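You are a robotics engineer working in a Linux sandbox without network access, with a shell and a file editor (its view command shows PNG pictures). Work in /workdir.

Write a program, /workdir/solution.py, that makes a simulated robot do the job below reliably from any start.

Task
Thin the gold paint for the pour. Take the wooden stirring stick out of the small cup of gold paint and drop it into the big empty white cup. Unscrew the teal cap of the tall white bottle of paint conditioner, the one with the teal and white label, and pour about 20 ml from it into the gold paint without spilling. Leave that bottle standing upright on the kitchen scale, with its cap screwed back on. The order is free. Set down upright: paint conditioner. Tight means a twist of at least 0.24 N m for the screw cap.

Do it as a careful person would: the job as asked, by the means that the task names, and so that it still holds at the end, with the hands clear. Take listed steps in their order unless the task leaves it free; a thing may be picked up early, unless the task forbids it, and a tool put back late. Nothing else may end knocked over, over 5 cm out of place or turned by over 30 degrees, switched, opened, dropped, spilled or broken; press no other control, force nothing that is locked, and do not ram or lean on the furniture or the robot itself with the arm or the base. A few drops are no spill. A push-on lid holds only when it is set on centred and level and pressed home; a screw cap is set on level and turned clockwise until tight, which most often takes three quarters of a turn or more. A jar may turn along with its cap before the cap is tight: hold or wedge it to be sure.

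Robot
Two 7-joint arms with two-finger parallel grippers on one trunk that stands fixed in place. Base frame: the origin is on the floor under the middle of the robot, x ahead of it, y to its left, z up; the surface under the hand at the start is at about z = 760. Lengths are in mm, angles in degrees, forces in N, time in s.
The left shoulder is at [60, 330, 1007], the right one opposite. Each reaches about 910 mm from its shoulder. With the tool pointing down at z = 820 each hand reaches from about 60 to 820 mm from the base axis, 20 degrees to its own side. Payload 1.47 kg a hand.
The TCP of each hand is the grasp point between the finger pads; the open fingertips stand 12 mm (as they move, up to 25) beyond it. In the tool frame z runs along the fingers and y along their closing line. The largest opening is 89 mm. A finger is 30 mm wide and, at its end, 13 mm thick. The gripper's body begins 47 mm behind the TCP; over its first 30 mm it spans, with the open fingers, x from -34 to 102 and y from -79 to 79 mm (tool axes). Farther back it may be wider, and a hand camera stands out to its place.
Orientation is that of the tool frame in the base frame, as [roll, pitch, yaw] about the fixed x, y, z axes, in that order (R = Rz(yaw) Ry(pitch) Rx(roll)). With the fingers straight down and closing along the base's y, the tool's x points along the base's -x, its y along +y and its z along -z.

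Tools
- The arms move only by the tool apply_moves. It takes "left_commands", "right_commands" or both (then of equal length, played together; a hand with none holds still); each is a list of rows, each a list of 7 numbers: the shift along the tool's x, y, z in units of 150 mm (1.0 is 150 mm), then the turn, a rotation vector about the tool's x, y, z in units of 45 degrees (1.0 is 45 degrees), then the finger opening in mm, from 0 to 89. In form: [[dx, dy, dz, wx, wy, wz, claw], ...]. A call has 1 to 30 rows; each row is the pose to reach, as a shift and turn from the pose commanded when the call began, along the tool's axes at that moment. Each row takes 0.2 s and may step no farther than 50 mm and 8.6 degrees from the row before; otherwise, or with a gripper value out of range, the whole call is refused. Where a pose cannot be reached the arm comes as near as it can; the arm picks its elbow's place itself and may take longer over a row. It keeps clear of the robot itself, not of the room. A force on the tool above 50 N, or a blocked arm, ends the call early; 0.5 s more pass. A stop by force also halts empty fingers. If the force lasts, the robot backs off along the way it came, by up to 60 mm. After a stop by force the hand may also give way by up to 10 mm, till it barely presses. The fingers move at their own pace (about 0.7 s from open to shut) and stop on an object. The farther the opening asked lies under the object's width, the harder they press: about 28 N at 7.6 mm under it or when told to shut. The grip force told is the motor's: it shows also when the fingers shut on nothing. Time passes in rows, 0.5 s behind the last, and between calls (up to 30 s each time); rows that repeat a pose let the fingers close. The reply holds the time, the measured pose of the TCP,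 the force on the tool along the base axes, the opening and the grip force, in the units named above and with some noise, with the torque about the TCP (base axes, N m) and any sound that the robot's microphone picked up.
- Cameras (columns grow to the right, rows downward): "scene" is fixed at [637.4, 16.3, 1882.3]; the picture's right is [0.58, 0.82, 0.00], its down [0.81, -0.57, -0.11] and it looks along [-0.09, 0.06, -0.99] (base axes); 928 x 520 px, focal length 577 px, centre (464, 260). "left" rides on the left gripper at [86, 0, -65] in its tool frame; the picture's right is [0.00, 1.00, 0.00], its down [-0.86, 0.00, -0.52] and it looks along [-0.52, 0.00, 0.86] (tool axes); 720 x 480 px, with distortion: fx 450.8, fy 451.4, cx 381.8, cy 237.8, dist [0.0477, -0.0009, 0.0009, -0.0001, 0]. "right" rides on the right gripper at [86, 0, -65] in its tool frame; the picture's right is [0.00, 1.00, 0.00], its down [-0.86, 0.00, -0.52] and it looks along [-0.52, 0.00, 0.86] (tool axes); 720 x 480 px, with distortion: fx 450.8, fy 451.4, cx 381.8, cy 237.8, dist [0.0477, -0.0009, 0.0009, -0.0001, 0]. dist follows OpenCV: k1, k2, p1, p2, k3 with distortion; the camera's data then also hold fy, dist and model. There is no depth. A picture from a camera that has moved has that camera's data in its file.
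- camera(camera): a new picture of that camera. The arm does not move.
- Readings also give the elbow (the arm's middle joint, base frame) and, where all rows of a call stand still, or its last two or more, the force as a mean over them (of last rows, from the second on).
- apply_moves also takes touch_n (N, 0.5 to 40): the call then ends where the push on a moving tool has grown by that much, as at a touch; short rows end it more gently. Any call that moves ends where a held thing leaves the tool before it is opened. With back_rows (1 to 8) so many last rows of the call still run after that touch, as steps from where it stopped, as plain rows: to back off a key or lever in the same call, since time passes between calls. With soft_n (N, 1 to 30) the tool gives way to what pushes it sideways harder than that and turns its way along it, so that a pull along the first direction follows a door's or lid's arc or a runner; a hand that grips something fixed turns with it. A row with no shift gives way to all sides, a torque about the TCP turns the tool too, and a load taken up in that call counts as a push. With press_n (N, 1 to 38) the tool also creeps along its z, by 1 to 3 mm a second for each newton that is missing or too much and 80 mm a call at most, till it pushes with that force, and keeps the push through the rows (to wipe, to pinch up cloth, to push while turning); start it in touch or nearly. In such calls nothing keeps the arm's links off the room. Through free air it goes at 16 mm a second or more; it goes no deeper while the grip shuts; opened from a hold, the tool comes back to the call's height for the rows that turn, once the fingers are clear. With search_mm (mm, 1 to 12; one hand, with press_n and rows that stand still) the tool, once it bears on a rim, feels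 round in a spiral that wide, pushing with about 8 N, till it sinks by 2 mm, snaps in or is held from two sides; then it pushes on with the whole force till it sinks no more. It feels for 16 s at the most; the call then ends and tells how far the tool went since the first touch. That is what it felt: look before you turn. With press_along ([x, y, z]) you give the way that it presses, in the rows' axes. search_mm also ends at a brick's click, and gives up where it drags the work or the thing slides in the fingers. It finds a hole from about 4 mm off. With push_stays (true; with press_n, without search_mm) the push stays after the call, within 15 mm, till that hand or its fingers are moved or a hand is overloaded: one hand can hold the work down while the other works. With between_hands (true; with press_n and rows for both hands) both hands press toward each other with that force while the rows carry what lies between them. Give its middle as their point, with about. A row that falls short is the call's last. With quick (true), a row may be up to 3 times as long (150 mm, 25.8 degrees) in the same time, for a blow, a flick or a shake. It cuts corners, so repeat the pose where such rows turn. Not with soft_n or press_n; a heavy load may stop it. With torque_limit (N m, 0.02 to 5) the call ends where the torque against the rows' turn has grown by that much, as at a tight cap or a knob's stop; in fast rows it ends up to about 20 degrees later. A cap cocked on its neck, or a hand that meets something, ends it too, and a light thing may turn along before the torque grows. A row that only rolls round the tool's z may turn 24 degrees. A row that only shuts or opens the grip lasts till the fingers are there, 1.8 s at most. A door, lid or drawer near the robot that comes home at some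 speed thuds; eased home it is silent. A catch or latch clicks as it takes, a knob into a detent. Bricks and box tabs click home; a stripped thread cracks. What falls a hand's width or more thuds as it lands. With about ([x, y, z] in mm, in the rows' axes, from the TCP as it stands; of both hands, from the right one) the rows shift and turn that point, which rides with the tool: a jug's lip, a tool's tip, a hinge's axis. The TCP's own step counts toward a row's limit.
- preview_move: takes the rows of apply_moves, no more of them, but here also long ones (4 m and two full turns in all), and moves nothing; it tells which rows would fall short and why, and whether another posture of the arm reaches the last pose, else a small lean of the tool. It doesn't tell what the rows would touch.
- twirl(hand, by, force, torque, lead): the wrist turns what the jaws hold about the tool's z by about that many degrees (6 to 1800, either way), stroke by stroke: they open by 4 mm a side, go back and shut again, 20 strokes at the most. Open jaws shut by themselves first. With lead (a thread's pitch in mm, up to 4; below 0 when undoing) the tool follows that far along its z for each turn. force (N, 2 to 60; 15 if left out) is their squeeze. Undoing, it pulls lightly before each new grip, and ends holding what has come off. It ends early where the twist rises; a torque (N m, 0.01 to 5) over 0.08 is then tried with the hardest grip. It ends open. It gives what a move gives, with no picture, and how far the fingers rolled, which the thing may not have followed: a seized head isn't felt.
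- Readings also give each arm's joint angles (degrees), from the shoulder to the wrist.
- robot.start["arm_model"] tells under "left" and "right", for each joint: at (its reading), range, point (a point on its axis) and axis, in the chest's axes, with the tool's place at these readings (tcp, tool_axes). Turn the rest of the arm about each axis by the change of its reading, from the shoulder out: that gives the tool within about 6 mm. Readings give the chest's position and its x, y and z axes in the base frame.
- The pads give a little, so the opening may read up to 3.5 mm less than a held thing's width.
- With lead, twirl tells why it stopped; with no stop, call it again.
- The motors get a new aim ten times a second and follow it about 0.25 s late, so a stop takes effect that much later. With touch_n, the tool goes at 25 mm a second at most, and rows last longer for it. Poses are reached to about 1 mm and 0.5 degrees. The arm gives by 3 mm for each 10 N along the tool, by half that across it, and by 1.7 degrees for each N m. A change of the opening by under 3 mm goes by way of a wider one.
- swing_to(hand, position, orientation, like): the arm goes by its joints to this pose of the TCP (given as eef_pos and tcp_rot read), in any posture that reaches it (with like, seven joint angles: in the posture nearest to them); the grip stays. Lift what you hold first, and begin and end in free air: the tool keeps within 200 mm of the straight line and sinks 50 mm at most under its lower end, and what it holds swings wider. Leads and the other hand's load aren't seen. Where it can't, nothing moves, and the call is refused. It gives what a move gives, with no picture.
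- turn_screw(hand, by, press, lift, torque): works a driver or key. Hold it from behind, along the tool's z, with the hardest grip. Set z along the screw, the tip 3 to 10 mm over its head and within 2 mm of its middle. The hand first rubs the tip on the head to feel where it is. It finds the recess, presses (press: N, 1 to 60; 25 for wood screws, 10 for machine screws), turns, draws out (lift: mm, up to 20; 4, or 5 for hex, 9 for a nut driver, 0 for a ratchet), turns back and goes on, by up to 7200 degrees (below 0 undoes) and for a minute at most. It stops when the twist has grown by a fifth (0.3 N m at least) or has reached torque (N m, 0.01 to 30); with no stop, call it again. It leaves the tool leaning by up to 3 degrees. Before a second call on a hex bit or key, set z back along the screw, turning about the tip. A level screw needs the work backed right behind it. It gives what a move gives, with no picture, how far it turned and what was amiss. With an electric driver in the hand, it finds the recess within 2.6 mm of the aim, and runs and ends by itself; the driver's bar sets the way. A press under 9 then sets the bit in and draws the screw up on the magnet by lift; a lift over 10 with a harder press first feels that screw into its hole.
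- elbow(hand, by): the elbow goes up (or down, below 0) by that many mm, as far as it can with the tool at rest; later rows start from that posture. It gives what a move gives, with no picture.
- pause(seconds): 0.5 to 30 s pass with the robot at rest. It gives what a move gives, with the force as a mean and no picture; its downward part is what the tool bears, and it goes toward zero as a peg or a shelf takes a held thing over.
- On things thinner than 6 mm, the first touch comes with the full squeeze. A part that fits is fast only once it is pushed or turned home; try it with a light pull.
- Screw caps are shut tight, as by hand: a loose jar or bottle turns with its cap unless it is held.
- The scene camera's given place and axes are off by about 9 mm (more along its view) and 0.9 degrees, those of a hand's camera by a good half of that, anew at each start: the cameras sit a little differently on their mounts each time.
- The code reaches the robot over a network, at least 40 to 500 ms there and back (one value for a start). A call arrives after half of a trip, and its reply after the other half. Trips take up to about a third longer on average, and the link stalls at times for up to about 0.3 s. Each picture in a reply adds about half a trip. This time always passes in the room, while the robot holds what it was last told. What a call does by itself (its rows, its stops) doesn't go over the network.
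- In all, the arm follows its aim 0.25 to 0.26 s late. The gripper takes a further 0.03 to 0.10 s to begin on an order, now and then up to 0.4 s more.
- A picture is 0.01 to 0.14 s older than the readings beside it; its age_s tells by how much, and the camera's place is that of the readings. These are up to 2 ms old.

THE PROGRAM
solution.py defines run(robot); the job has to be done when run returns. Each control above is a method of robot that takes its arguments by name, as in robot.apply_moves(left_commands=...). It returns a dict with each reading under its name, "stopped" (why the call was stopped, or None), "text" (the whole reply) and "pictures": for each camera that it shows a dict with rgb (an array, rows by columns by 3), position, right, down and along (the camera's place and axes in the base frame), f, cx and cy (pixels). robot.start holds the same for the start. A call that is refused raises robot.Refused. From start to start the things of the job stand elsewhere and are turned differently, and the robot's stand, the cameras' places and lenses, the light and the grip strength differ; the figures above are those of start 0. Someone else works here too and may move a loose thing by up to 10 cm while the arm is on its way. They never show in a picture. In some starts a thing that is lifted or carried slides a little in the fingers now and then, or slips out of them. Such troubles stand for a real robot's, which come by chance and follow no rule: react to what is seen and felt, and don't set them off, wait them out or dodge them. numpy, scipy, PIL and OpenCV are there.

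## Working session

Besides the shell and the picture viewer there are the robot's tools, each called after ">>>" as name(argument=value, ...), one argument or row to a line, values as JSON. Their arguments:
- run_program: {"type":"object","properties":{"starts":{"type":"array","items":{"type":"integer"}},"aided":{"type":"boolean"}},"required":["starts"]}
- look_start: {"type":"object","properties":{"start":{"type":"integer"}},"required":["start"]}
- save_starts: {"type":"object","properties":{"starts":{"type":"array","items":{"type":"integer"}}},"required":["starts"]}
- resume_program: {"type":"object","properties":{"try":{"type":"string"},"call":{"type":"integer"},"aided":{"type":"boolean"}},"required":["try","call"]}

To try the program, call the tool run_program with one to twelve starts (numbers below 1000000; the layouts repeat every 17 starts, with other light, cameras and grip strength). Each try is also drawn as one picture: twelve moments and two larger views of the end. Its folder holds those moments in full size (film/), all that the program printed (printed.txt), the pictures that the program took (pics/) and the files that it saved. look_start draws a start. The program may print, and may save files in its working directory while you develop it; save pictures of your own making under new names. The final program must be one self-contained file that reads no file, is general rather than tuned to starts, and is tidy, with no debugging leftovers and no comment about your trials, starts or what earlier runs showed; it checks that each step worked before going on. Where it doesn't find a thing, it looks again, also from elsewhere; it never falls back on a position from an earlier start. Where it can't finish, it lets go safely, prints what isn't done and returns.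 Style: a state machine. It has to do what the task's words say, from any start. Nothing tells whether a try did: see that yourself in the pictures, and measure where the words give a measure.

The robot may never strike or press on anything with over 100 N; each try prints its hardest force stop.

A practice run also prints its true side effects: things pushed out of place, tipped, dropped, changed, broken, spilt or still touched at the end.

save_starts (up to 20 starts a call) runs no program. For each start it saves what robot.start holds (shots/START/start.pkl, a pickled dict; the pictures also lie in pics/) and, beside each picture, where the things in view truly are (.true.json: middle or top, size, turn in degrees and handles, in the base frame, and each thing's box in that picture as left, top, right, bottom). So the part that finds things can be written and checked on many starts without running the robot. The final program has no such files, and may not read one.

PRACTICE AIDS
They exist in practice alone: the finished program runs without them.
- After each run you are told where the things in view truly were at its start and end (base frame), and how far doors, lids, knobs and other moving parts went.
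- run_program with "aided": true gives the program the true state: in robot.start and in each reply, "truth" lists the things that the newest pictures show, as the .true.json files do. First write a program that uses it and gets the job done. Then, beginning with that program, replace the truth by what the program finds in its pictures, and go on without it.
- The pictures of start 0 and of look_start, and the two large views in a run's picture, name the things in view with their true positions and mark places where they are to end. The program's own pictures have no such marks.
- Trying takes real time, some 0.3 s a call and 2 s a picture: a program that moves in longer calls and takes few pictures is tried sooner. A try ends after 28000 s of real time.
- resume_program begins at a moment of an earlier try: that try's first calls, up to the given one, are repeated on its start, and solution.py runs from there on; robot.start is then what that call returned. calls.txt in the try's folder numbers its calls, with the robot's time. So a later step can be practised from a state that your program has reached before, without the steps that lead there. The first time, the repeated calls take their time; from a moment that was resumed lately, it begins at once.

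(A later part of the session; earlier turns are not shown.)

View /tmp/m0.png

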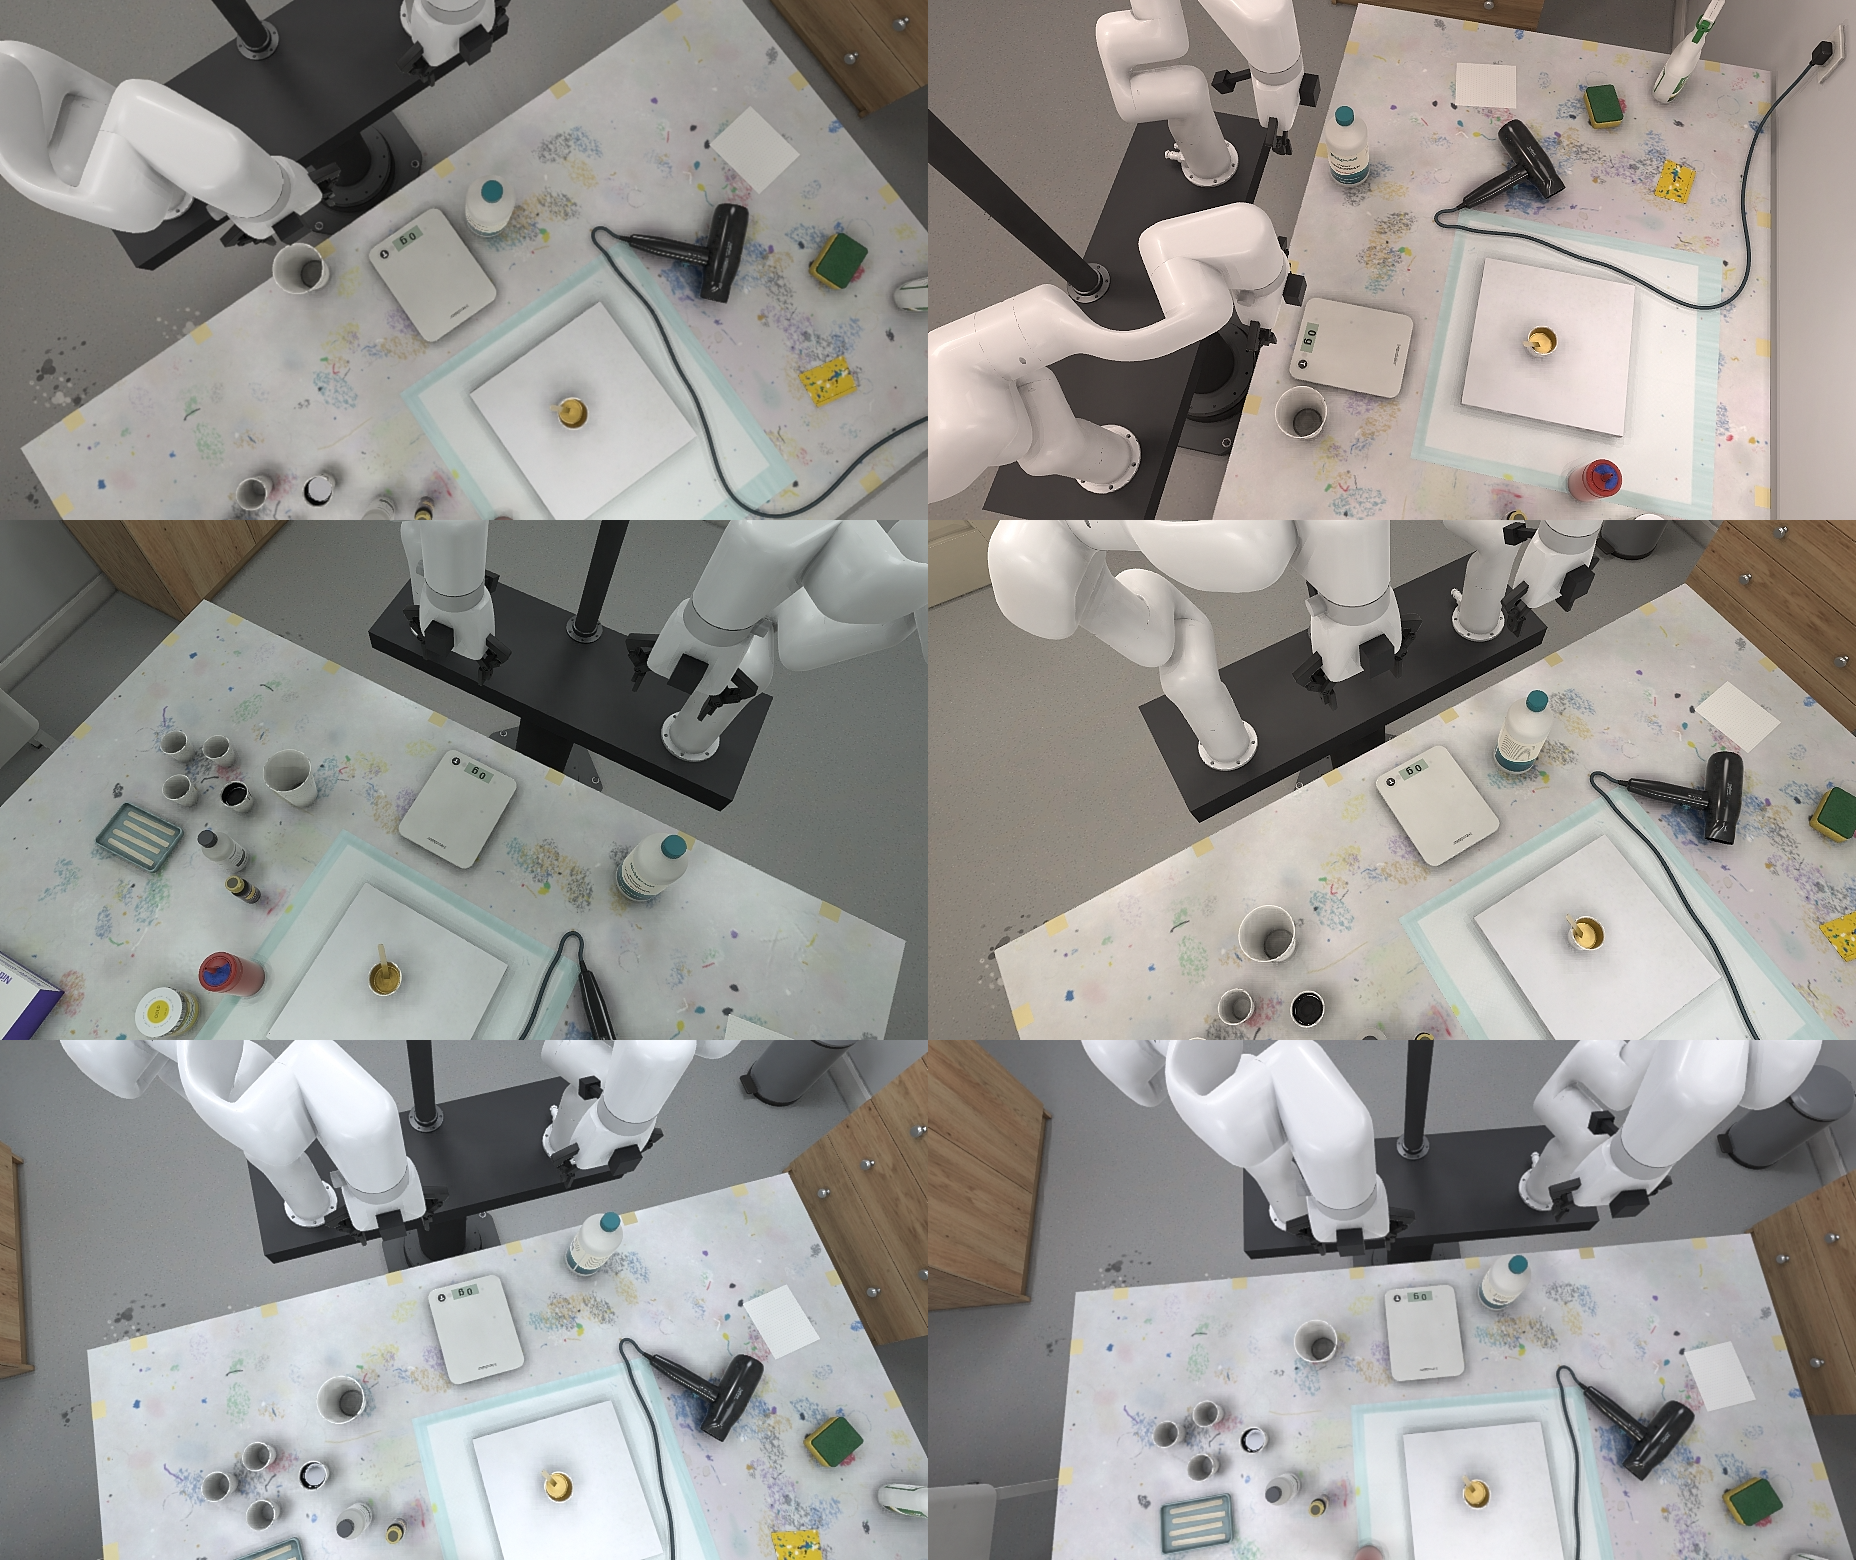

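View /tmp/m1.png

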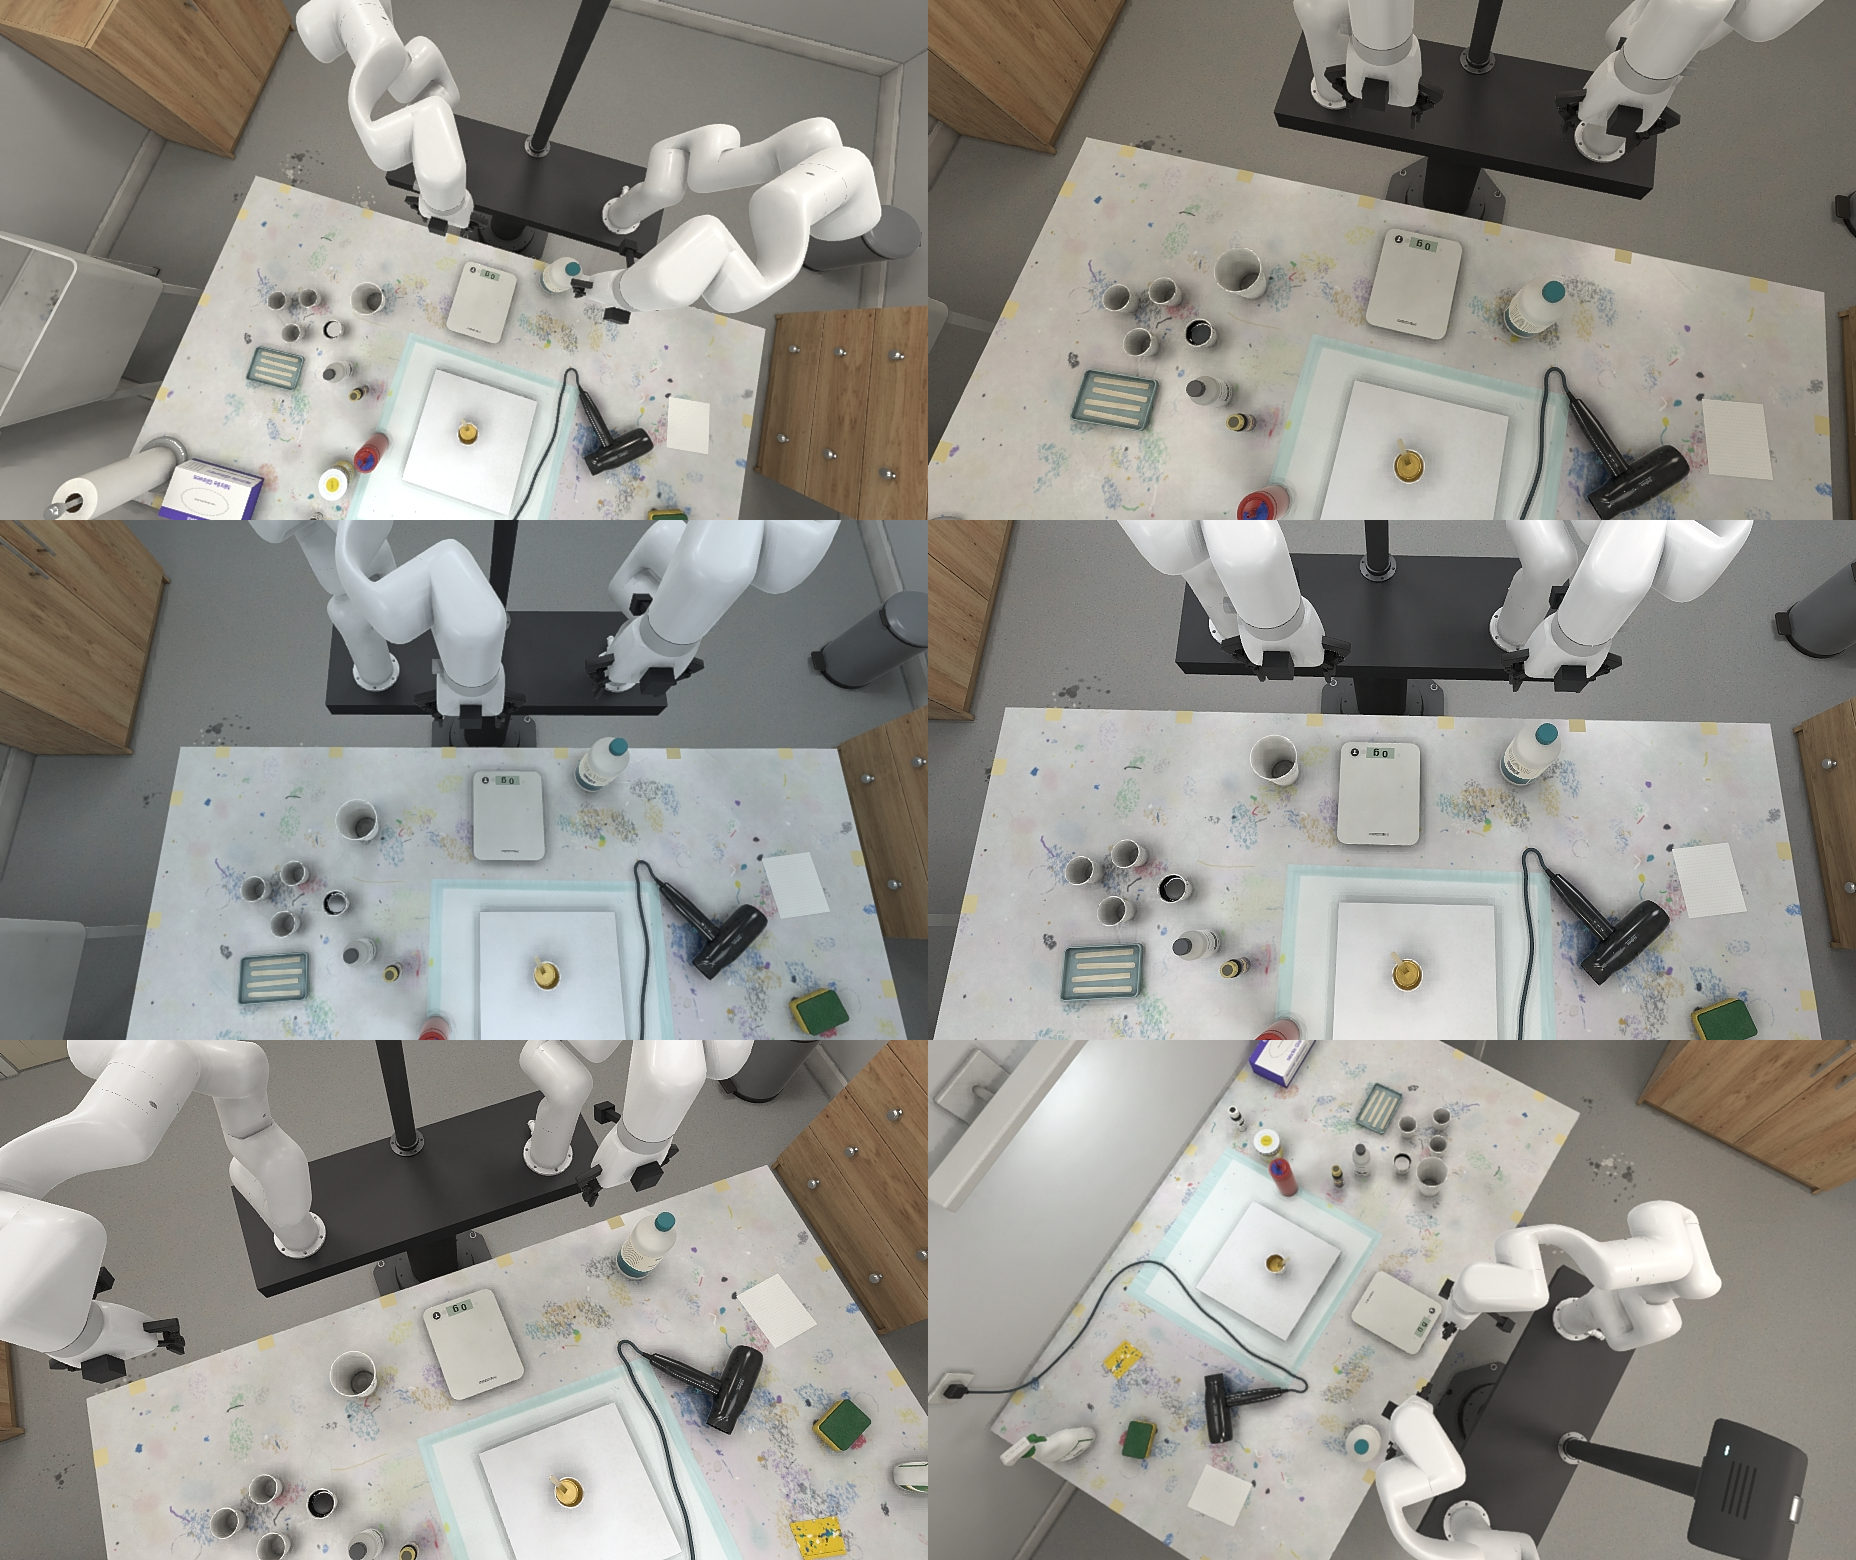

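View /tmp/m2.png

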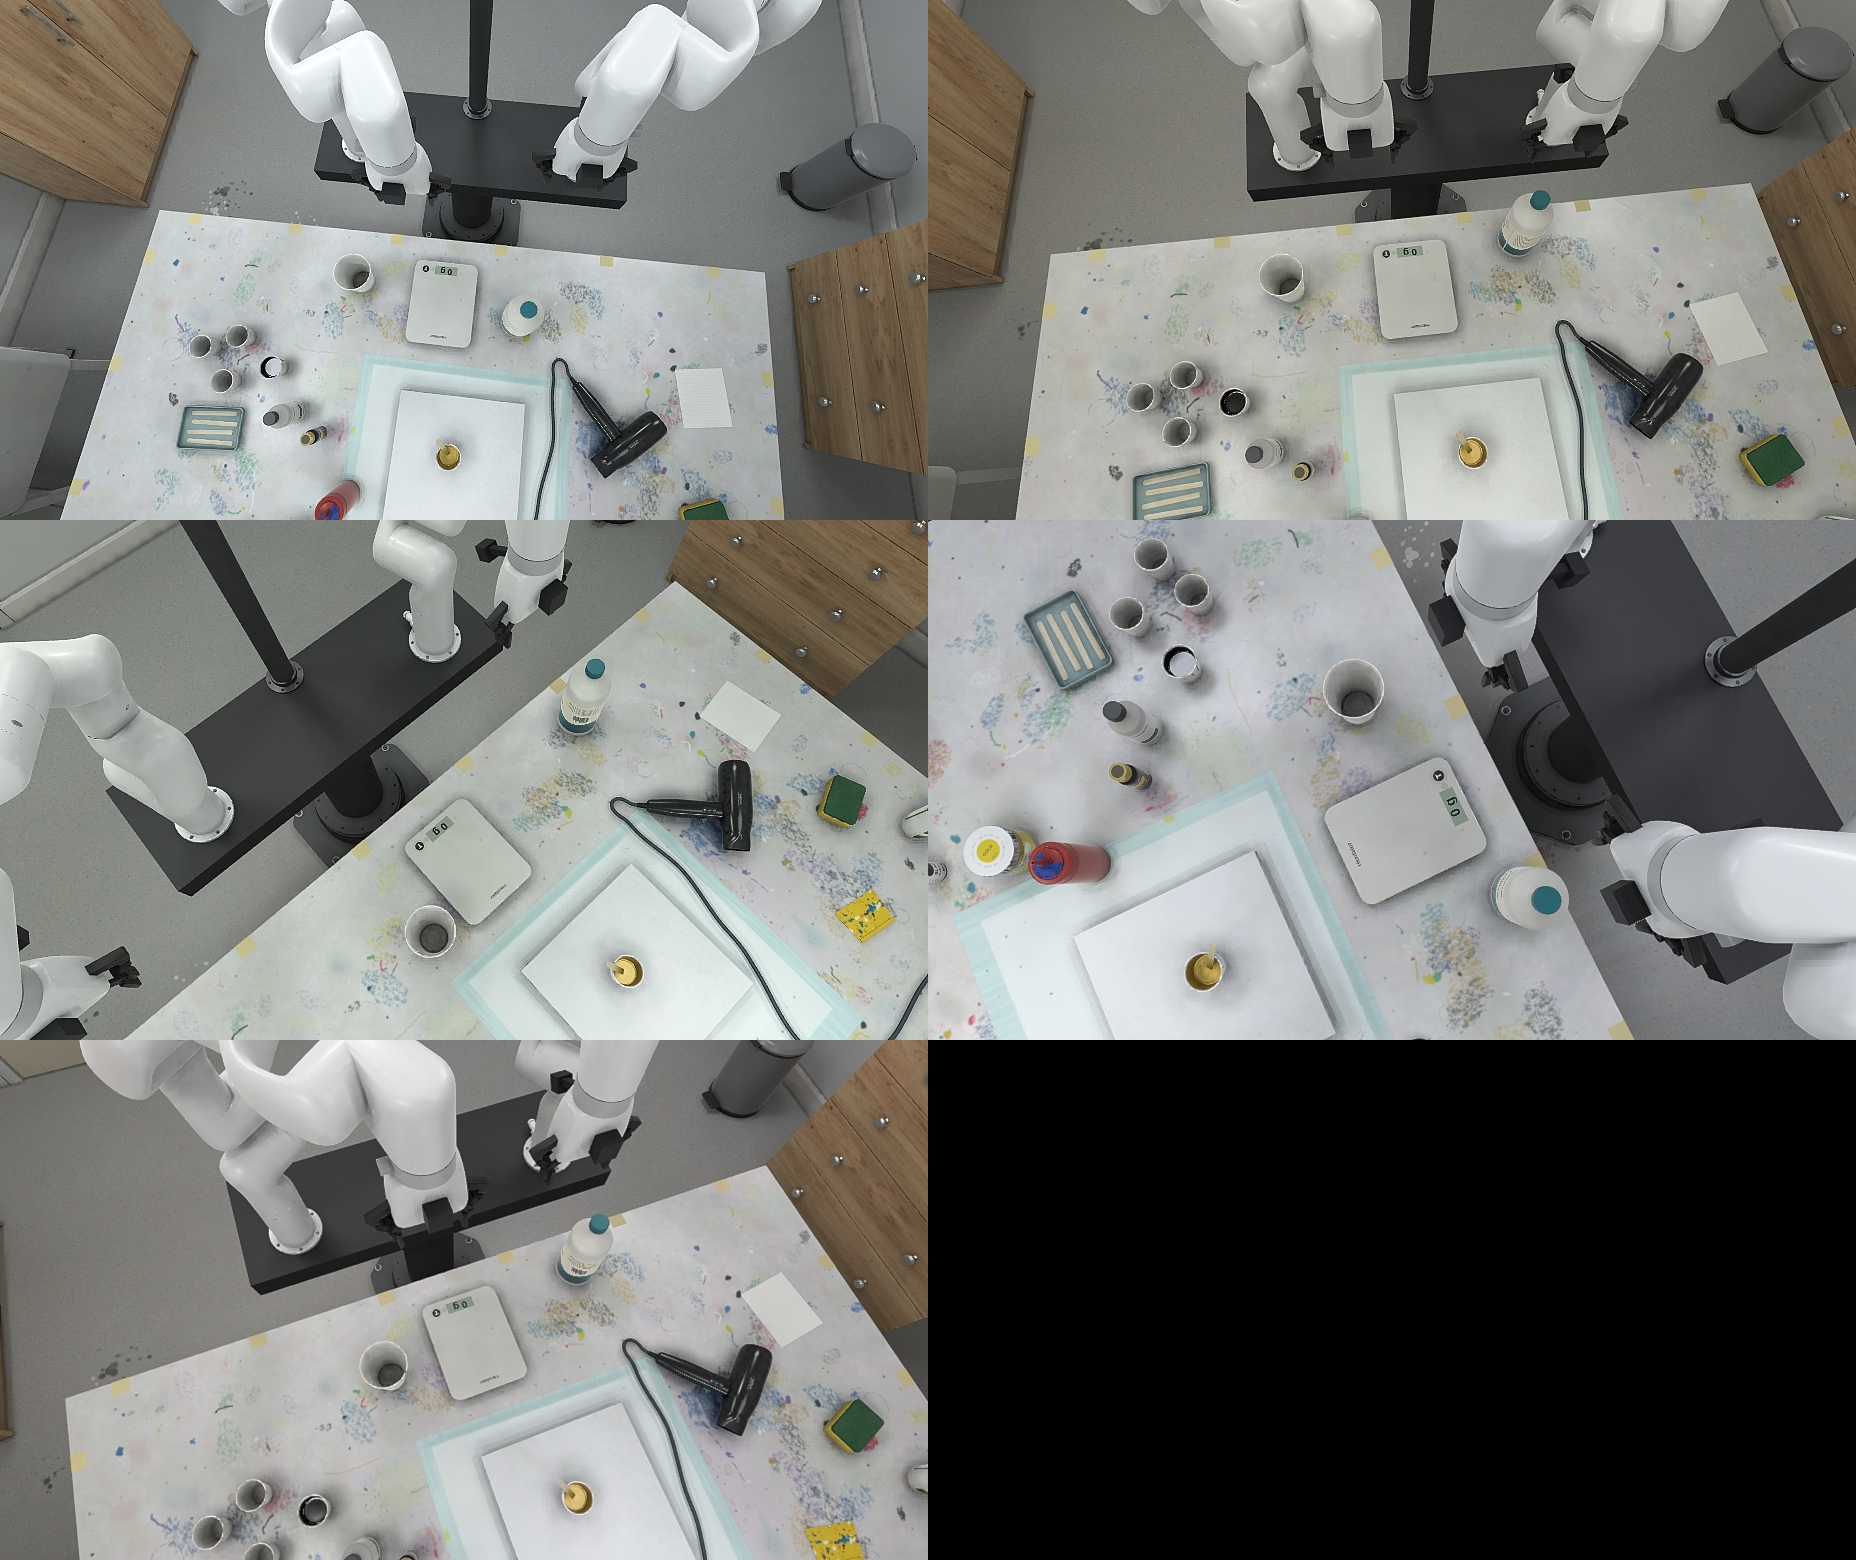

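```bash
mkdir -p /workdir/dev; cd /workdir/dev; cat > kin.py <<'E'
import numpy as np, pickle
from scipy.spatial.transform import Rotation as Rot
def unit(v):
    v=np.asarray(v,float); return v/np.linalg.norm(v)
def rot(axis,deg):
    a=unit(axis); t=np.radians(deg)
    K=np.array([[0,-a[2],a[1]],[a[2],0,-a[0]],[-a[1],a[0],0]])
    return np.eye(3)+np.sin(t)*K+(1-np.cos(t))*K@K
def frame(z,x):
    z=unit(z); x=unit(np.asarray(x,float)-z*np.dot(x,z)); return np.column_stack([x,np.cross(z,x),z])
def heading(d): return np.array([np.cos(np.radians(d)),np.sin(np.radians(d)),0.])
UP=np.array([0,0,1.])
class Kin:
    def __init__(s,start,hand):
        m=start['arm_model'][hand]; c=np.array(start['chest position'])
        s.at=np.array(m['at']); s.lo,s.hi=np.array(m['range']).T
        s.pt=np.array(m['point'])+c; s.ax=np.array(m['axis']); s.tcp=np.array(m['tcp'])+c; s.R=np.array(m['tool_axes']).T
    def fk(s,q):
        R=np.eye(3); t=np.zeros(3); P=[];A=[]
        for i in range(7):
            P.append(R@s.pt[i]+t); A.append(R@s.ax[i])
            r=rot(s.ax[i],q[i]-s.at[i]); t=t+R@(s.pt[i]-r@s.pt[i]); R=R@r
        return R@s.tcp+t,R@s.R,np.array(P),np.array(A)
    def ik(s,p,R,q,n=100):
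        q=np.array(q,float)
        for _ in range(n):
            a,B,P,A=s.fk(q)
            e=np.r_[(p-a)/300,Rot.from_matrix(R@B.T).as_rotvec()]
            if np.linalg.norm(e)<1e-3: return q
            J=np.vstack([np.cross(A,a-P).T/300,A.T])
            d=J.T@np.linalg.solve(J@J.T+1e-3*np.eye(6),e)
            d*=min(1,0.4/np.abs(d).max())
            q=np.clip(q+np.degrees(d),s.lo+3,s.hi-3)
        return None
E
cat > t1.py <<'E'
from kin import *
np.set_printoptions(precision=0,suppress=True,linewidth=200)
s=pickle.load(open('../shots/0/start.pkl','rb'))
K=Kin(s,'left')
rng=np.random.default_rng(0)
def sols(p,R,N=40):
    out=[]
    for _ in range(N):
        q=K.ik(np.array(p,float),R,rng.uniform(K.lo,K.hi))
        if q is not None: out.append(q)
    return out
for p,psi in [((375,363,845),-70),((488,-30,863),-60),((760,20,900),-55)]:
    print(p,psi)
    for q in sorted(sols(p,frame(heading(psi),UP)),key=lambda q:-K.fk(q)[2][3,2]):
        a,B,P,A=K.fk(q)
        if q[1]>0 and abs(q[2])>100: continue
        print(q,'elbow',P[3],'wrist',P[5])
E
python3 t1.py
```

```text
(375, 363, 845) -70
[ 138.  -30.  172.  138.   62.  100. -171.] elbow [ 196.  462. 1236.] wrist [279. 591. 920.]
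[ 138.  -30.  172.  138.   62.  100. -171.] elbow [ 196.  462. 1236.] wrist [279. 591. 920.]
[ 138.  -30.  172.  138.   62.  100. -171.] elbow [ 196.  462. 1236.] wrist [279. 591. 920.]
[ 141.  -30.  169.  138.   63.  101. -171.] elbow [ 202.  457. 1235.] wrist [280. 591. 920.]
[ -45.   59.   -3.  122. -117.  -92.   -2.] elbow [ 253.  530. 1113.] wrist [287. 594. 769.]
[ 103.  -66. -152.  118. -138.  -71.   18.] elbow [ 148.  604. 1083.] wrist [312. 603. 773.]
[ -82.   69.   34.  117. -143.  -68.   23.] elbow [ 128.  613. 1070.] wrist [319. 605. 775.]
[  52.  -79. -116.  144.    2.   57. -120.] elbow [ -84.  588. 1042.] wrist [228. 572. 882.]
[ -96.   82.   51.  115. -162.  -60.   44.] elbow [  71.  627. 1016.] wrist [340. 613. 790.]
[-100.   88.   57.  114. -172.  -59.   54.] elbow [ 52. 627. 988.] wrist [348. 616. 800.]
[  80.  -88. -123.  114. -172.  -59.   54.] elbow [ 52. 627. 988.] wrist [348. 616. 800.]
[-106.   99.   67.  114.  172.  -59.   71.] elbow [ 28. 618. 940.] wrist [358. 619. 820.]
[-139.  101.   63.  143.  -25.   62.  -97.] elbow [-123.  550.  927.] wrist [220. 569. 854.]
[-146.  115.   62.  142.  -38.   69.  -86.] elbow [-126.  511.  861.] wrist [219. 569. 839.]
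[-146.  115.   62.  142.  -38.   69.  -86.] elbow [-126.  510.  861.] wrist [219. 569. 839.]
(488, -30, 863) -60
[  66.   31.  -36.  142.  155.   87. -159.] elbow [ 164.  173. 1237.] wrist [341. 170. 934.]
[  85.   41.  -52.  143.  164.   92. -148.] elbow [ 121.  117. 1206.] wrist [329. 163. 927.]
[ -85.  -53.  120.  144.  172.   94. -137.] elbow [  82.   78. 1164.] wrist [320. 158. 918.]
[ 16.  56.  10. 128. -38. -87.  -9.] elbow [ 318.  248. 1130.] wrist [355. 178. 788.]
[-17.  69.  41. 132. -47. -68. -35.] elbow [ 345.  378. 1077.] wrist [327. 162. 801.]
[ 108.   74.  -66.  144. -172.   94. -117.] elbow [  18.   41. 1066.] wrist [306. 150. 898.]
[-20.  72.  45. 133. -47. -65. -39.] elbow [ 345.  395. 1064.] wrist [323. 160. 804.]
[-50.  86.  73. 130. 136.  25. 128.] elbow [ 286.  523. 1012.] wrist [416. 214. 910.]
[-31.  83.  54. 136. -46. -55. -53.] elbow [ 334.  446. 1011.] wrist [312. 153. 818.]
[ 148.  -85. -125.  136.  -46.  -54.  -55.] elbow [ 332.  450. 1005.] wrist [311. 153. 819.]
[ 117.   96.  -67.  142. -158.   88.  -99.] elbow [-29.  50. 955.] wrist [300. 146. 874.]
[-44. 103.  65. 141. -33. -41. -83.] elbow [294. 491. 918.] wrist [299. 146. 853.]
[-55. 106.  76. 126. 150.  14.  99.] elbow [263. 528. 916.] wrist [430. 221. 875.]
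[-56. 112.  75. 124. 159.  11.  85.] elbow [251. 522. 885.] wrist [430. 222. 856.]
[ 131. -112. -111.  143.  -22.  -37.  -99.] elbow [272. 496. 880.] wrist [300. 146. 875.]
[ 131. -113. -110.  143.  -20.  -37. -102.] elbow [269. 496. 876.] wrist [300. 147. 878.]
[-57. 115.  75. 123. 164.  10.  77.] elbow [245. 519. 871.] wrist [429. 221. 846.]
(760, 20, 900) -55
[  14.   48.   -0.   89.  130.   59. -149.] elbow [ 305.  268. 1164.] wrist [586. 199. 965.]
[-127.  -65.  126.   93.  159.   80. -125.] elbow [ 260.  131. 1104.] wrist [567. 186. 943.]
[ 18.  81. -25.  51. -41. -67.  49.] elbow [ 349.  261. 1003.] wrist [666. 255. 851.]
[-156.  -87.  135.   48.  -25.  -71.   59.] elbow [345. 245. 988.] wrist [672. 260. 861.]
[ 148.  -94.  -91.   86.   67.    2. -160.] elbow [335. 441. 986.] wrist [597. 208. 972.]
[-156.  -87.  133.   48.  -23.  -72.   60.] elbow [344. 244. 986.] wrist [672. 260. 862.]
[-154.  -90.  123.   47.  -16.  -73.   65.] elbow [342. 239. 978.] wrist [675. 262. 868.]
[ -16.   90.   54.   57. -104.  -35.   31.] elbow [354. 368. 977.] wrist [650. 245. 835.]
[  67.   96.  -82.   94. -172.   84.  -98.] elbow [223.  84. 967.] wrist [557. 179. 910.]
[  67.   96.  -82.   94. -172.   84.  -98.] elbow [223.  84. 967.] wrist [557. 179. 910.]
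[ 147.  -99.  -88.   90.   48.   -3. -148.] elbow [332. 442. 962.] wrist [585. 199. 964.]
[ 147. -100.  -87.   91.   43.   -4. -143.] elbow [331. 443. 957.] wrist [581. 196. 961.]
[-17. 106.  99.  47. 172. -26.  80.] elbow [347. 365. 936.] wrist [680. 265. 887.]
[ 147. -105.  -89.   94.    4.   -6. -109.] elbow [325. 442. 933.] wrist [560. 181. 925.]
[-152. -110.   66.   49.   29.  -71.   93.] elbow [331. 238. 925.] wrist [680. 266. 904.]
[-113. -113.   86.   93. -158.   80.  -85.] elbow [214. 101. 896.] wrist [556. 179. 894.]
[  67.  114.  -94.   93. -157.   79.  -85.] elbow [214. 102. 893.] wrist [556. 179. 893.]
[-32. 115.  92.  87. -63.   0. -52.] elbow [314. 426. 885.] wrist [569. 188. 854.]
```

```bash
cd /workdir/dev; cat > base.py <<'E'
import numpy as np, cv2, time
from scipy.spatial.transform import Rotation as Rot
np.set_printoptions(precision=2,suppress=True,linewidth=200)
E
sed -n '3,$p' kin.py >> base.py
cat >> base.py <<'E'
class Bot:
    def __init__(s,robot):
        s.r=robot; s.last=robot.start; s.claw={h:89. for h in('left','right')}
        s.truth={}; s.note(robot.start)
        try: s.kin={h:Kin(robot.start,h) for h in('left','right')}
        except Exception as e: print('no model',e)
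    def note(s,r):
        if 'left_eef_pos' in r: s.last=r
        t=r.get('truth')
        if t:
            for x in (t['things'] if isinstance(t,dict) else t): s.truth[x['name']]=x
        return r
    def pose(s,h):
        return np.array(s.last[h+'_eef_pos']),Rot.from_euler('xyz',s.last[h+'_tcp_rot'],degrees=True).as_matrix()
    def q(s,h): return np.array(s.last[h+'_joint angles'])
    def rows(s,h,path,claw):
        p,R=s.pose(h)
        return [list(R.T@(a-p)/150)+list(Rot.from_matrix(R.T@B).as_rotvec(degrees=True)/45)+[claw] for a,B in path]
    def go(s,h,p1=None,R1=None,step=35,turn=7,claw=None,hold=0,**kw):
        p,R=s.pose(h)
        p1=p if p1 is None else np.array(p1,float); R1=R if R1 is None else R1
        if claw is not None: s.claw[h]=claw
        w=Rot.from_matrix(R.T@R1).as_rotvec()
        n=int(max(1,np.ceil(np.linalg.norm(p1-p)/step),np.ceil(np.degrees(np.linalg.norm(w))/turn)))
        path=[(p+(p1-p)*k/n,R@Rot.from_rotvec(w*k/n).as_matrix()) for k in range(1,n+1)]+[(p1,R1)]*hold
        return s.path(h,path,**kw)
    def path(s,h,path,**kw):
        while path:
            r=s.note(s.r.apply_moves(**{h+'_commands':s.rows(h,path[:30],s.claw[h])},**kw)); path=path[30:]
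            if r['stopped']: print('STOP',r['stopped']); break
        return r
    def swing(s,h,p,R,like=None):
        kw={} if like is None else {'like':[float(x) for x in like]}
        return s.note(s.r.swing_to(hand=h,position=[float(x) for x in p],orientation=[float(x) for x in Rot.from_matrix(R).as_euler('xyz',degrees=True)],**kw))
    def cam(s,c): return s.note(s.r.camera(camera=c))['pictures'][c]
    def show(s,tag,h):
        l=s.last; print(tag,'t',l['time_s'],l[h+'_eef_pos'],l[h+'_tcp_rot'],'F',l[h+'_force'],'T',l[h+'_ft_torque'],'op',l[h+'_opening'],l[h+'_grip_force'],'q',l[h+'_joint angles'],'el',l[h+'_elbow'],l.get('stopped'))
DOWN=frame(-UP,[-1,0,0])
E
cat > e1.py <<'E'
def run(robot):
    import os,sys
    print(os.getcwd(),os.path.exists('/workdir/dev'),sys.version)
    print([a for a in dir(robot) if not a.startswith('_')])
    b=Bot(robot)
    print(robot.start['truth'])
    B=np.array(b.truth['paint conditioner bottle']['centre'])
    psi=-65
    R=frame(heading(psi),-UP)
    p=np.r_[B[:2],885]-heading(psi)*200
    q=b.kin['left'].ik(p+[0,0,150],R,[40,0,0,130,120,90,10]); print(q)
    r=b.swing('left',p+[0,0,150],R,q); print(r['text']); print(r.keys(), r.get('pictures',{}).keys())
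    b.cam('scene'); 
    r=b.go('left',p); print(r['text']); print(r.keys(), r.get('pictures',{}).keys())
    r=robot.camera(camera='left'); print(r['text'],r.keys())
    b.cam('scene')
    b.go('left',p+heading(psi)*100); b.cam('left'); b.show('a','left')
    G=np.array(b.truth['gold paint cup']['centre'])
    for d,el,az in((130,10,25),(80,35,25)):
        z=heading(az)*np.cos(np.radians(el))-UP*np.sin(np.radians(el))
        b.go('right',G+[0,0,60]-z*d+[0,0,40],frame(z,UP)@rot([0,0,1],0)) if False else None
    z=heading(25)*np.cos(np.radians(60))-UP*np.sin(np.radians(60))
    b.go('right',G+[0,0,100]-z*170,frame(z,-heading(25))); b.show('r','right'); b.cam('right')
    z=heading(25)*np.cos(np.radians(45))-UP*np.sin(np.radians(45))
    b.go('right',G+[0,0,80]-z*110,frame(z,-heading(25))); b.show('r','right'); b.cam('right'); b.cam('scene')
    for t in (1,1,1,5,5,5,20,20,20):
        r=robot.pause(seconds=t); print(t,r['left_force'],r['right_force'],r['left_ft_torque'],r['left_eef_pos'],r['left_joint angles'])
    print(r['text'])
E
cat base.py e1.py > ../solution.py
```

```text
(no output)
```

>>> run_program(
  starts=[0],
  aided=true,
)

```text
start 0: the program ran to its end; ended at 99 s after 21 calls; force stops 0; side effects: none; picture: runs/002_start0/film.png
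truly, at the start (base frame, mm): gold stirring stick middle [860.0, 73.0, 852.0], turned -145.0 degrees; big cup middle [385.0, -171.0, 819.0], turned 158.0 degrees; paint conditioner bottle middle [485.0, 176.0, 869.0], turned 9.0 degrees; gold paint cup middle [874.0, 82.0, 829.0], turned -90.0 degrees; kitchen scale pan top [538.0, 20.0, 778.0], turned -90.0 degrees; screw cap middle [485.0, 176.0, 973.0], turned 9.0 degrees; kitchen scale tare button middle [434.0, -35.0, 779.0], slid to -0.0 (shut 0.0, open 2.0); kitchen scale middle [520.0, 20.0, 769.0], turned -90.0 degrees
truly, at the end (base frame, mm): gold stirring stick middle [860.0, 73.0, 852.0], turned -145.0 degrees; big cup middle [385.0, -171.0, 819.0], turned 158.0 degrees; paint conditioner bottle middle [485.0, 176.0, 869.0], turned 9.0 degrees; gold paint cup middle [874.0, 82.0, 829.0], turned -90.0 degrees; kitchen scale pan top [538.0, 20.0, 778.0], turned -90.0 degrees; screw cap middle [485.0, 176.0, 973.0], turned 9.0 degrees; canvas middle [900.0, 100.0, 791.0], turned -90.0 degrees; absorbent pad middle [956.0, 101.0, 761.0]; kitchen scale middle [520.0, 20.0, 769.0], turned -90.0 degrees; nozzle cap middle [997.0, -149.0, 914.0], turned -90.0 degrees; kitchen scale tare button middle [434.0, -35.0, 779.0], slid to -0.0 (shut 0.0, open 2.0); squeeze bottle middle [997.0, -148.0, 829.0], turned -90.0 degrees; gold paint flip lid middle [873.0, -240.0, 858.0], turned to -0.0 degrees (shut 0.0, open 150.0); flip-top cap middle [873.0, -240.0, 848.0], turned -168.0 degrees; metallic gold paint bottle middle [873.0, -240.0, 806.0], turned -168.0 degrees; silicone oil bottle middle [833.0, -314.0, 829.0], turned -162.0 degrees
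truly, parts that move: kitchen scale tare button slides from 0 (shut) to 2 (open) mm: -0 at the start, -0 to -0 on the way, -0 at the end; hair dryer switch slides from 0 (shut) to 20 (open) mm: -0 at the start, -0 to -0 on the way, -0 at the end; gold paint flip lid turns from 0 (shut) to 150 (open) degrees: -0 at the start, -0 to -0 on the way, -0 at the end
ruth', 'pictures']) dict_keys([])
taken dict_keys(['stopped', 'text', 'taken', 'truth', 'pictures'])
a t 8.3 [444.2, 264.6, 885.6] [-69.1, 89.8, -134.2] F [-0.2, -0.6, -0.3] T [-0.01, -0.01, 0.01] op 88.4 0.0 q [6.3, 22.0, -36.0, 147.2, 90.5, 103.1, 14.7] el [210.3, 343.8, 1263.6] None
r t 12.0 [741.9, 29.3, 1081.7] [179.3, 26.4, -158.4] F [0.6, 0.2, -0.5] T [0.01, 0.02, 0.04] op 89.0 0.1 q [29.5, 56.4, -5.0, 22.3, 2.1, 75.1, -174.1] el [301.4, -200.2, 1126.2] None
r t 14.1 [802.7, 48.7, 985.1] [179.8, 44.8, -155.0] F [-0.3, 0.1, -0.7] T [0.02, 0.0, 0.0] op 89.0 0.0 q [26.5, 50.0, 1.1, 60.6, -4.7, 24.6, -174.8] el [291.1, -214.3, 1154.9] None
1 [-0.5, 0.0, 0.1] [0.0, 0.6, 0.3] [-0.03, 0.01, 0.02] [443.8, 265.0, 885.9] [6.3, 21.7, -36.1, 147.4, 90.5, 102.9, 14.7]
1 [-0.6, 0.1, 0.0] [-0.5, 0.8, -0.5] [0.0, 0.03, 0.0] [443.8, 265.0, 885.9] [6.3, 21.7, -36.1, 147.4, 90.5, 102.9, 14.7]
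1 [-0.3, 0.3, -0.2] [0.4, 0.7, -0.3] [0.0, 0.01, -0.01] [443.8, 265.0, 885.9] [6.3, 21.7, -36.1, 147.4, 90.5, 102.9, 14.7]
5 [-1.0, 0.6, 0.0] [0.5, 0.1, -0.1] [-0.01, 0.04, -0.03] [443.8, 265.0, 885.9] [6.3, 21.7, -36.1, 147.4, 90.5, 102.9, 14.7]
5 [-0.1, 0.0, 0.2] [0.5, 0.3, 0.5] [0.0, -0.01, -0.01] [443.8, 265.0, 885.9] [6.3, 21.7, -36.1, 147.4, 90.5, 102.9, 14.7]
5 [0.3, 0.7, -0.5] [0.3, 0.1, 0.0] [-0.01, 0.0, 0.01] [443.8, 265.0, 885.9] [6.3, 21.7, -36.1, 147.4, 90.5, 102.9, 14.7]
20 [0.0, -0.3, -0.4] [0.7, 0.6, 0.2] [0.02, 0.02, 0.01] [443.8, 265.0, 885.9] [6.3, 21.7, -36.1, 147.4, 90.5, 102.9, 14.7]
20 [-0.8, 0.0, 0.0] [0.1, -0.7, 0.3] [0.0, -0.02, 0.01] [443.8, 265.0, 885.9] [6.3, 21.7, -36.1, 147.4, 90.5, 102.9, 14.7]
20 [1.2, 0.4, -0.1] [0.6, 0.0, 0.0] [0.0, -0.03, -0.02] [443.8, 265.0, 885.9] [6.3, 21.7, -36.1, 147.4, 90.5, 102.9, 14.7]
time_s: 99.2
left_eef_pos: [443.8, 265.0, 885.9]
left_tcp_rot: [-90.5, 89.8, -155.5]
left_force: [1.2, 0.4, -0.1]
left_mean force: [0.04, 0.01, 0.02]
left_ft_torque: [0.0, -0.03, -0.02]
left_opening: 88.4
left_grip_force: 0.0
left_joint angles: [6.3, 21.7, -36.1, 147.4, 90.5, 102.9, 14.7]
left_elbow: [211.5, 344.6, 1264.0]
right_eef_pos: [802.9, 48.6, 985.2]
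right_tcp_rot: [179.8, 44.9, -155.0]
right_force: [0.6, 0.0, 0.0]
right_mean force: [-0.07, -0.03, -0.06]
right_ft_torque: [0.0, -0.03, 0.02]
right_opening: 89.0
right_grip_force: 0.0
right_joint angles: [26.4, 50.0, 1.1, 60.7, -4.7, 24.6, -174.8]
right_elbow: [291.1, -214.3, 1154.9]
chest position: [-0.1, -0.1, 1007.0]
chest axes: [[1.0, 0.0, 0.0], [0.0, 1.0, 0.0], [0.0, 0.0, 1.0]]
```

```bash
cd /workdir/runs/002_start0; ls . pics; head -c 3500 printed.txt | cut -c1-700; cat calls.txt | cut -c1-200
cat > /workdir/dev/mont.py <<'E'
import sys
from PIL import Image
# mont.py out cols scale files...
out,cols,sc=sys.argv[1],int(sys.argv[2]),float(sys.argv[3])
ims=[Image.open(f).convert('RGB') for f in sys.argv[4:]]
ims=[i.resize((int(i.width*sc),int(i.height*sc)),Image.LANCZOS) for i in ims]
w=max(i.width for i in ims);h=max(i.height for i in ims)
W=Image.new('RGB',(w*cols,h*((len(ims)+cols-1)//cols)))
for k,i in enumerate(ims): W.paste(i,((k%cols)*w,(k//cols)*h))
W.save(out)
E
python3 /workdir/dev/mont.py /tmp/a.png 2 1 $(ls pics/*.png | grep -v 000_ | tail -6)
```

```text
.:
calls.txt
film
film.png
pics
printed.txt
solution.py

pics:
000_left.json
000_left.png
000_right.json
000_right.png
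000_scene.json
000_scene.png
002_scene.json
002_scene.png
004_left.json
004_left.png
005_scene.json
005_scene.png
007_left.json
007_left.png
010_right.json
010_right.png
012_right.json
012_right.png
013_scene.json
013_scene.png
/workdir/runs/002_start0 True 3.13.15 (main, Aug  5 2026, 12:25:43) [GCC 15.3.0]
['Refused', 'start']
[{'name': 'gold stirring stick', 'centre': [860.0, 73.0, 852.0], 'size': [114.0, 10.0, 2.0], 'yaw': -145.0, 'tilt': 56, 'foot_top_z': [804.0, 900.0]}, {'name': 'big cup', 'centre': [385.0, -171.0, 819.0], 'size': [89.0, 87.0, 118.0], 'yaw': 158.0, 'tilt': 0, 'foot_top_z': [760.0, 878.0]}, {'name': 'paint conditioner bottle', 'centre': [485.0, 176.0, 869.0], 'size': [86.0, 86.0, 219.0], 'yaw': 9.0, 'tilt': 0, 'foot_top_z': [760.0, 979.0]}, {'name': 'gold paint cup', 'centre': [874.0, 82.0, 829.0], 'size': [54.0, 52.0, 58.0], 'yaw': -90.0, 'tilt': 0, 'foot_top_z': [800.0, 858.0]}, {'name': 'kitchen scale pan', 'top': [538.0, 20.0, 778.0], 'size': [146.0, 140.0], 'yaw': -90.0}, {'name': 'screw 
[  0.86 -10.21 -49.32 146.22  67.51  99.18  40.23]
time_s: 4.3
left_eef_pos: [400.6, 357.3, 1035.0]
left_tcp_rot: [167.0, 89.8, 102.2]
left_force: [-0.5, -0.4, -0.3]
left_ft_torque: [-0.02, 0.0, 0.04]
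left_opening: 88.4
left_grip_force: 0.1
left_joint angles: [1.4, -10.6, -49.7, 146.4, 67.4, 98.6, 40.4]
left_elbow: [35.9, 371.5, 1299.9]
right_eef_pos: [381.5, -88.9, 1120.6]
right_tcp_rot: [180.0, 0.0, -180.0]
right_force: [-0.9, 0.4, -0.6]
right_ft_torque: [0.02, -0.02, 0.0]
right_opening: 89.0
right_grip_force: 0.0
right_joint angles: [44.5, -14.0, -6.4, 106.3, -1.6, 87.7, -141.7]
right_elbow: [48.5, -348.7, 1303.7]
chest position: [-0.1, -0.1, 1007.0]
chest axes: [[1.0, 0.0, 0.0], [0.0, 1.0, 0.0], [0.0, 0.0, 1.0]]
dict_keys(['stopped', 'text', 'time_s', 'left_eef_pos', 'left_tcp_rot', 'left_force', 'left_ft_torque', 'left_opening', 'left_grip_force', 'left_joint angles', 'left_elbow', 'right_eef_pos', 'right_tcp_rot', 'right_force', 'right_ft_torque', 'right_opening', 'right_grip_force', 'right_joint angles', 'right_elbow', 'chest position', 'chest axes', 'truth', 'pictures']) dict_keys([])
time_s: 6.3
left_eef_pos: [399.0, 359.1, 887.5]
left_tcp_rot: [-44.5, 89.9, -109.5]
left_force: [-0.3, -0.2, -0.3]
left_ft_torque: [0.0, 0.0, 0.0]
left_opening: 88.4
left_grip_force: 0.1
left_joint angles: [-4.6, 28.2, -44.3, 141.4, 75.0, 113.7, 11.1]
left_elbow: [226.1, 379.8, 1247.5]
right_eef_pos: [381.5, -88.9, 1120.5]
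right_tcp_rot: [180.0, 0.1, -180.0]
right_force: [-0.7, 0.4, -0.1]
right_ft_torque: [0.01, 0.0, 0.01]
right_opening: 89.0
right_grip_force: 0.1
right_joint angles: [44.5, -14.1, -6.4, 106.3, -1.6, 87.6, -141.6]
right_elbow: [46.8, -351.0, 1301.4]
left joints allow a turn about the tool's z of: [190.0, -160.0]
chest position: [-0.1, -0.1, 1007.0]
chest axes: [[1.0, 0.0, 0.0], [0.0, 1.0, 0.0], [0.0, 0.0, 1.0]]
dict_keys(['stopped', 'text', 'time_s', 'left_eef_pos', 'left_tcp_rot', 'left_force', 'left_ft_torque', 'left_opening', 'left_grip_force', 'left_joint angles', 'left_elbow', 'right_eef_pos',
1 4.3 s swing_to
2 4.5 s camera
3 6.3 s apply_moves
4 6.5 s camera
5 6.8 s camera
6 8.3 s apply_moves
7 8.5 s camera
8 12.0 s apply_moves
9 12.2 s camera
10 14.1 s apply_moves
11 14.3 s camera
12 14.6 s camera
13 16.4 s pause
14 18.2 s pause
15 19.9 s pause
16 25.6 s pause
17 31.3 s pause
18 37.0 s pause
19 57.7 s pause
20 78.5 s pause
21 99.2 s pause
```

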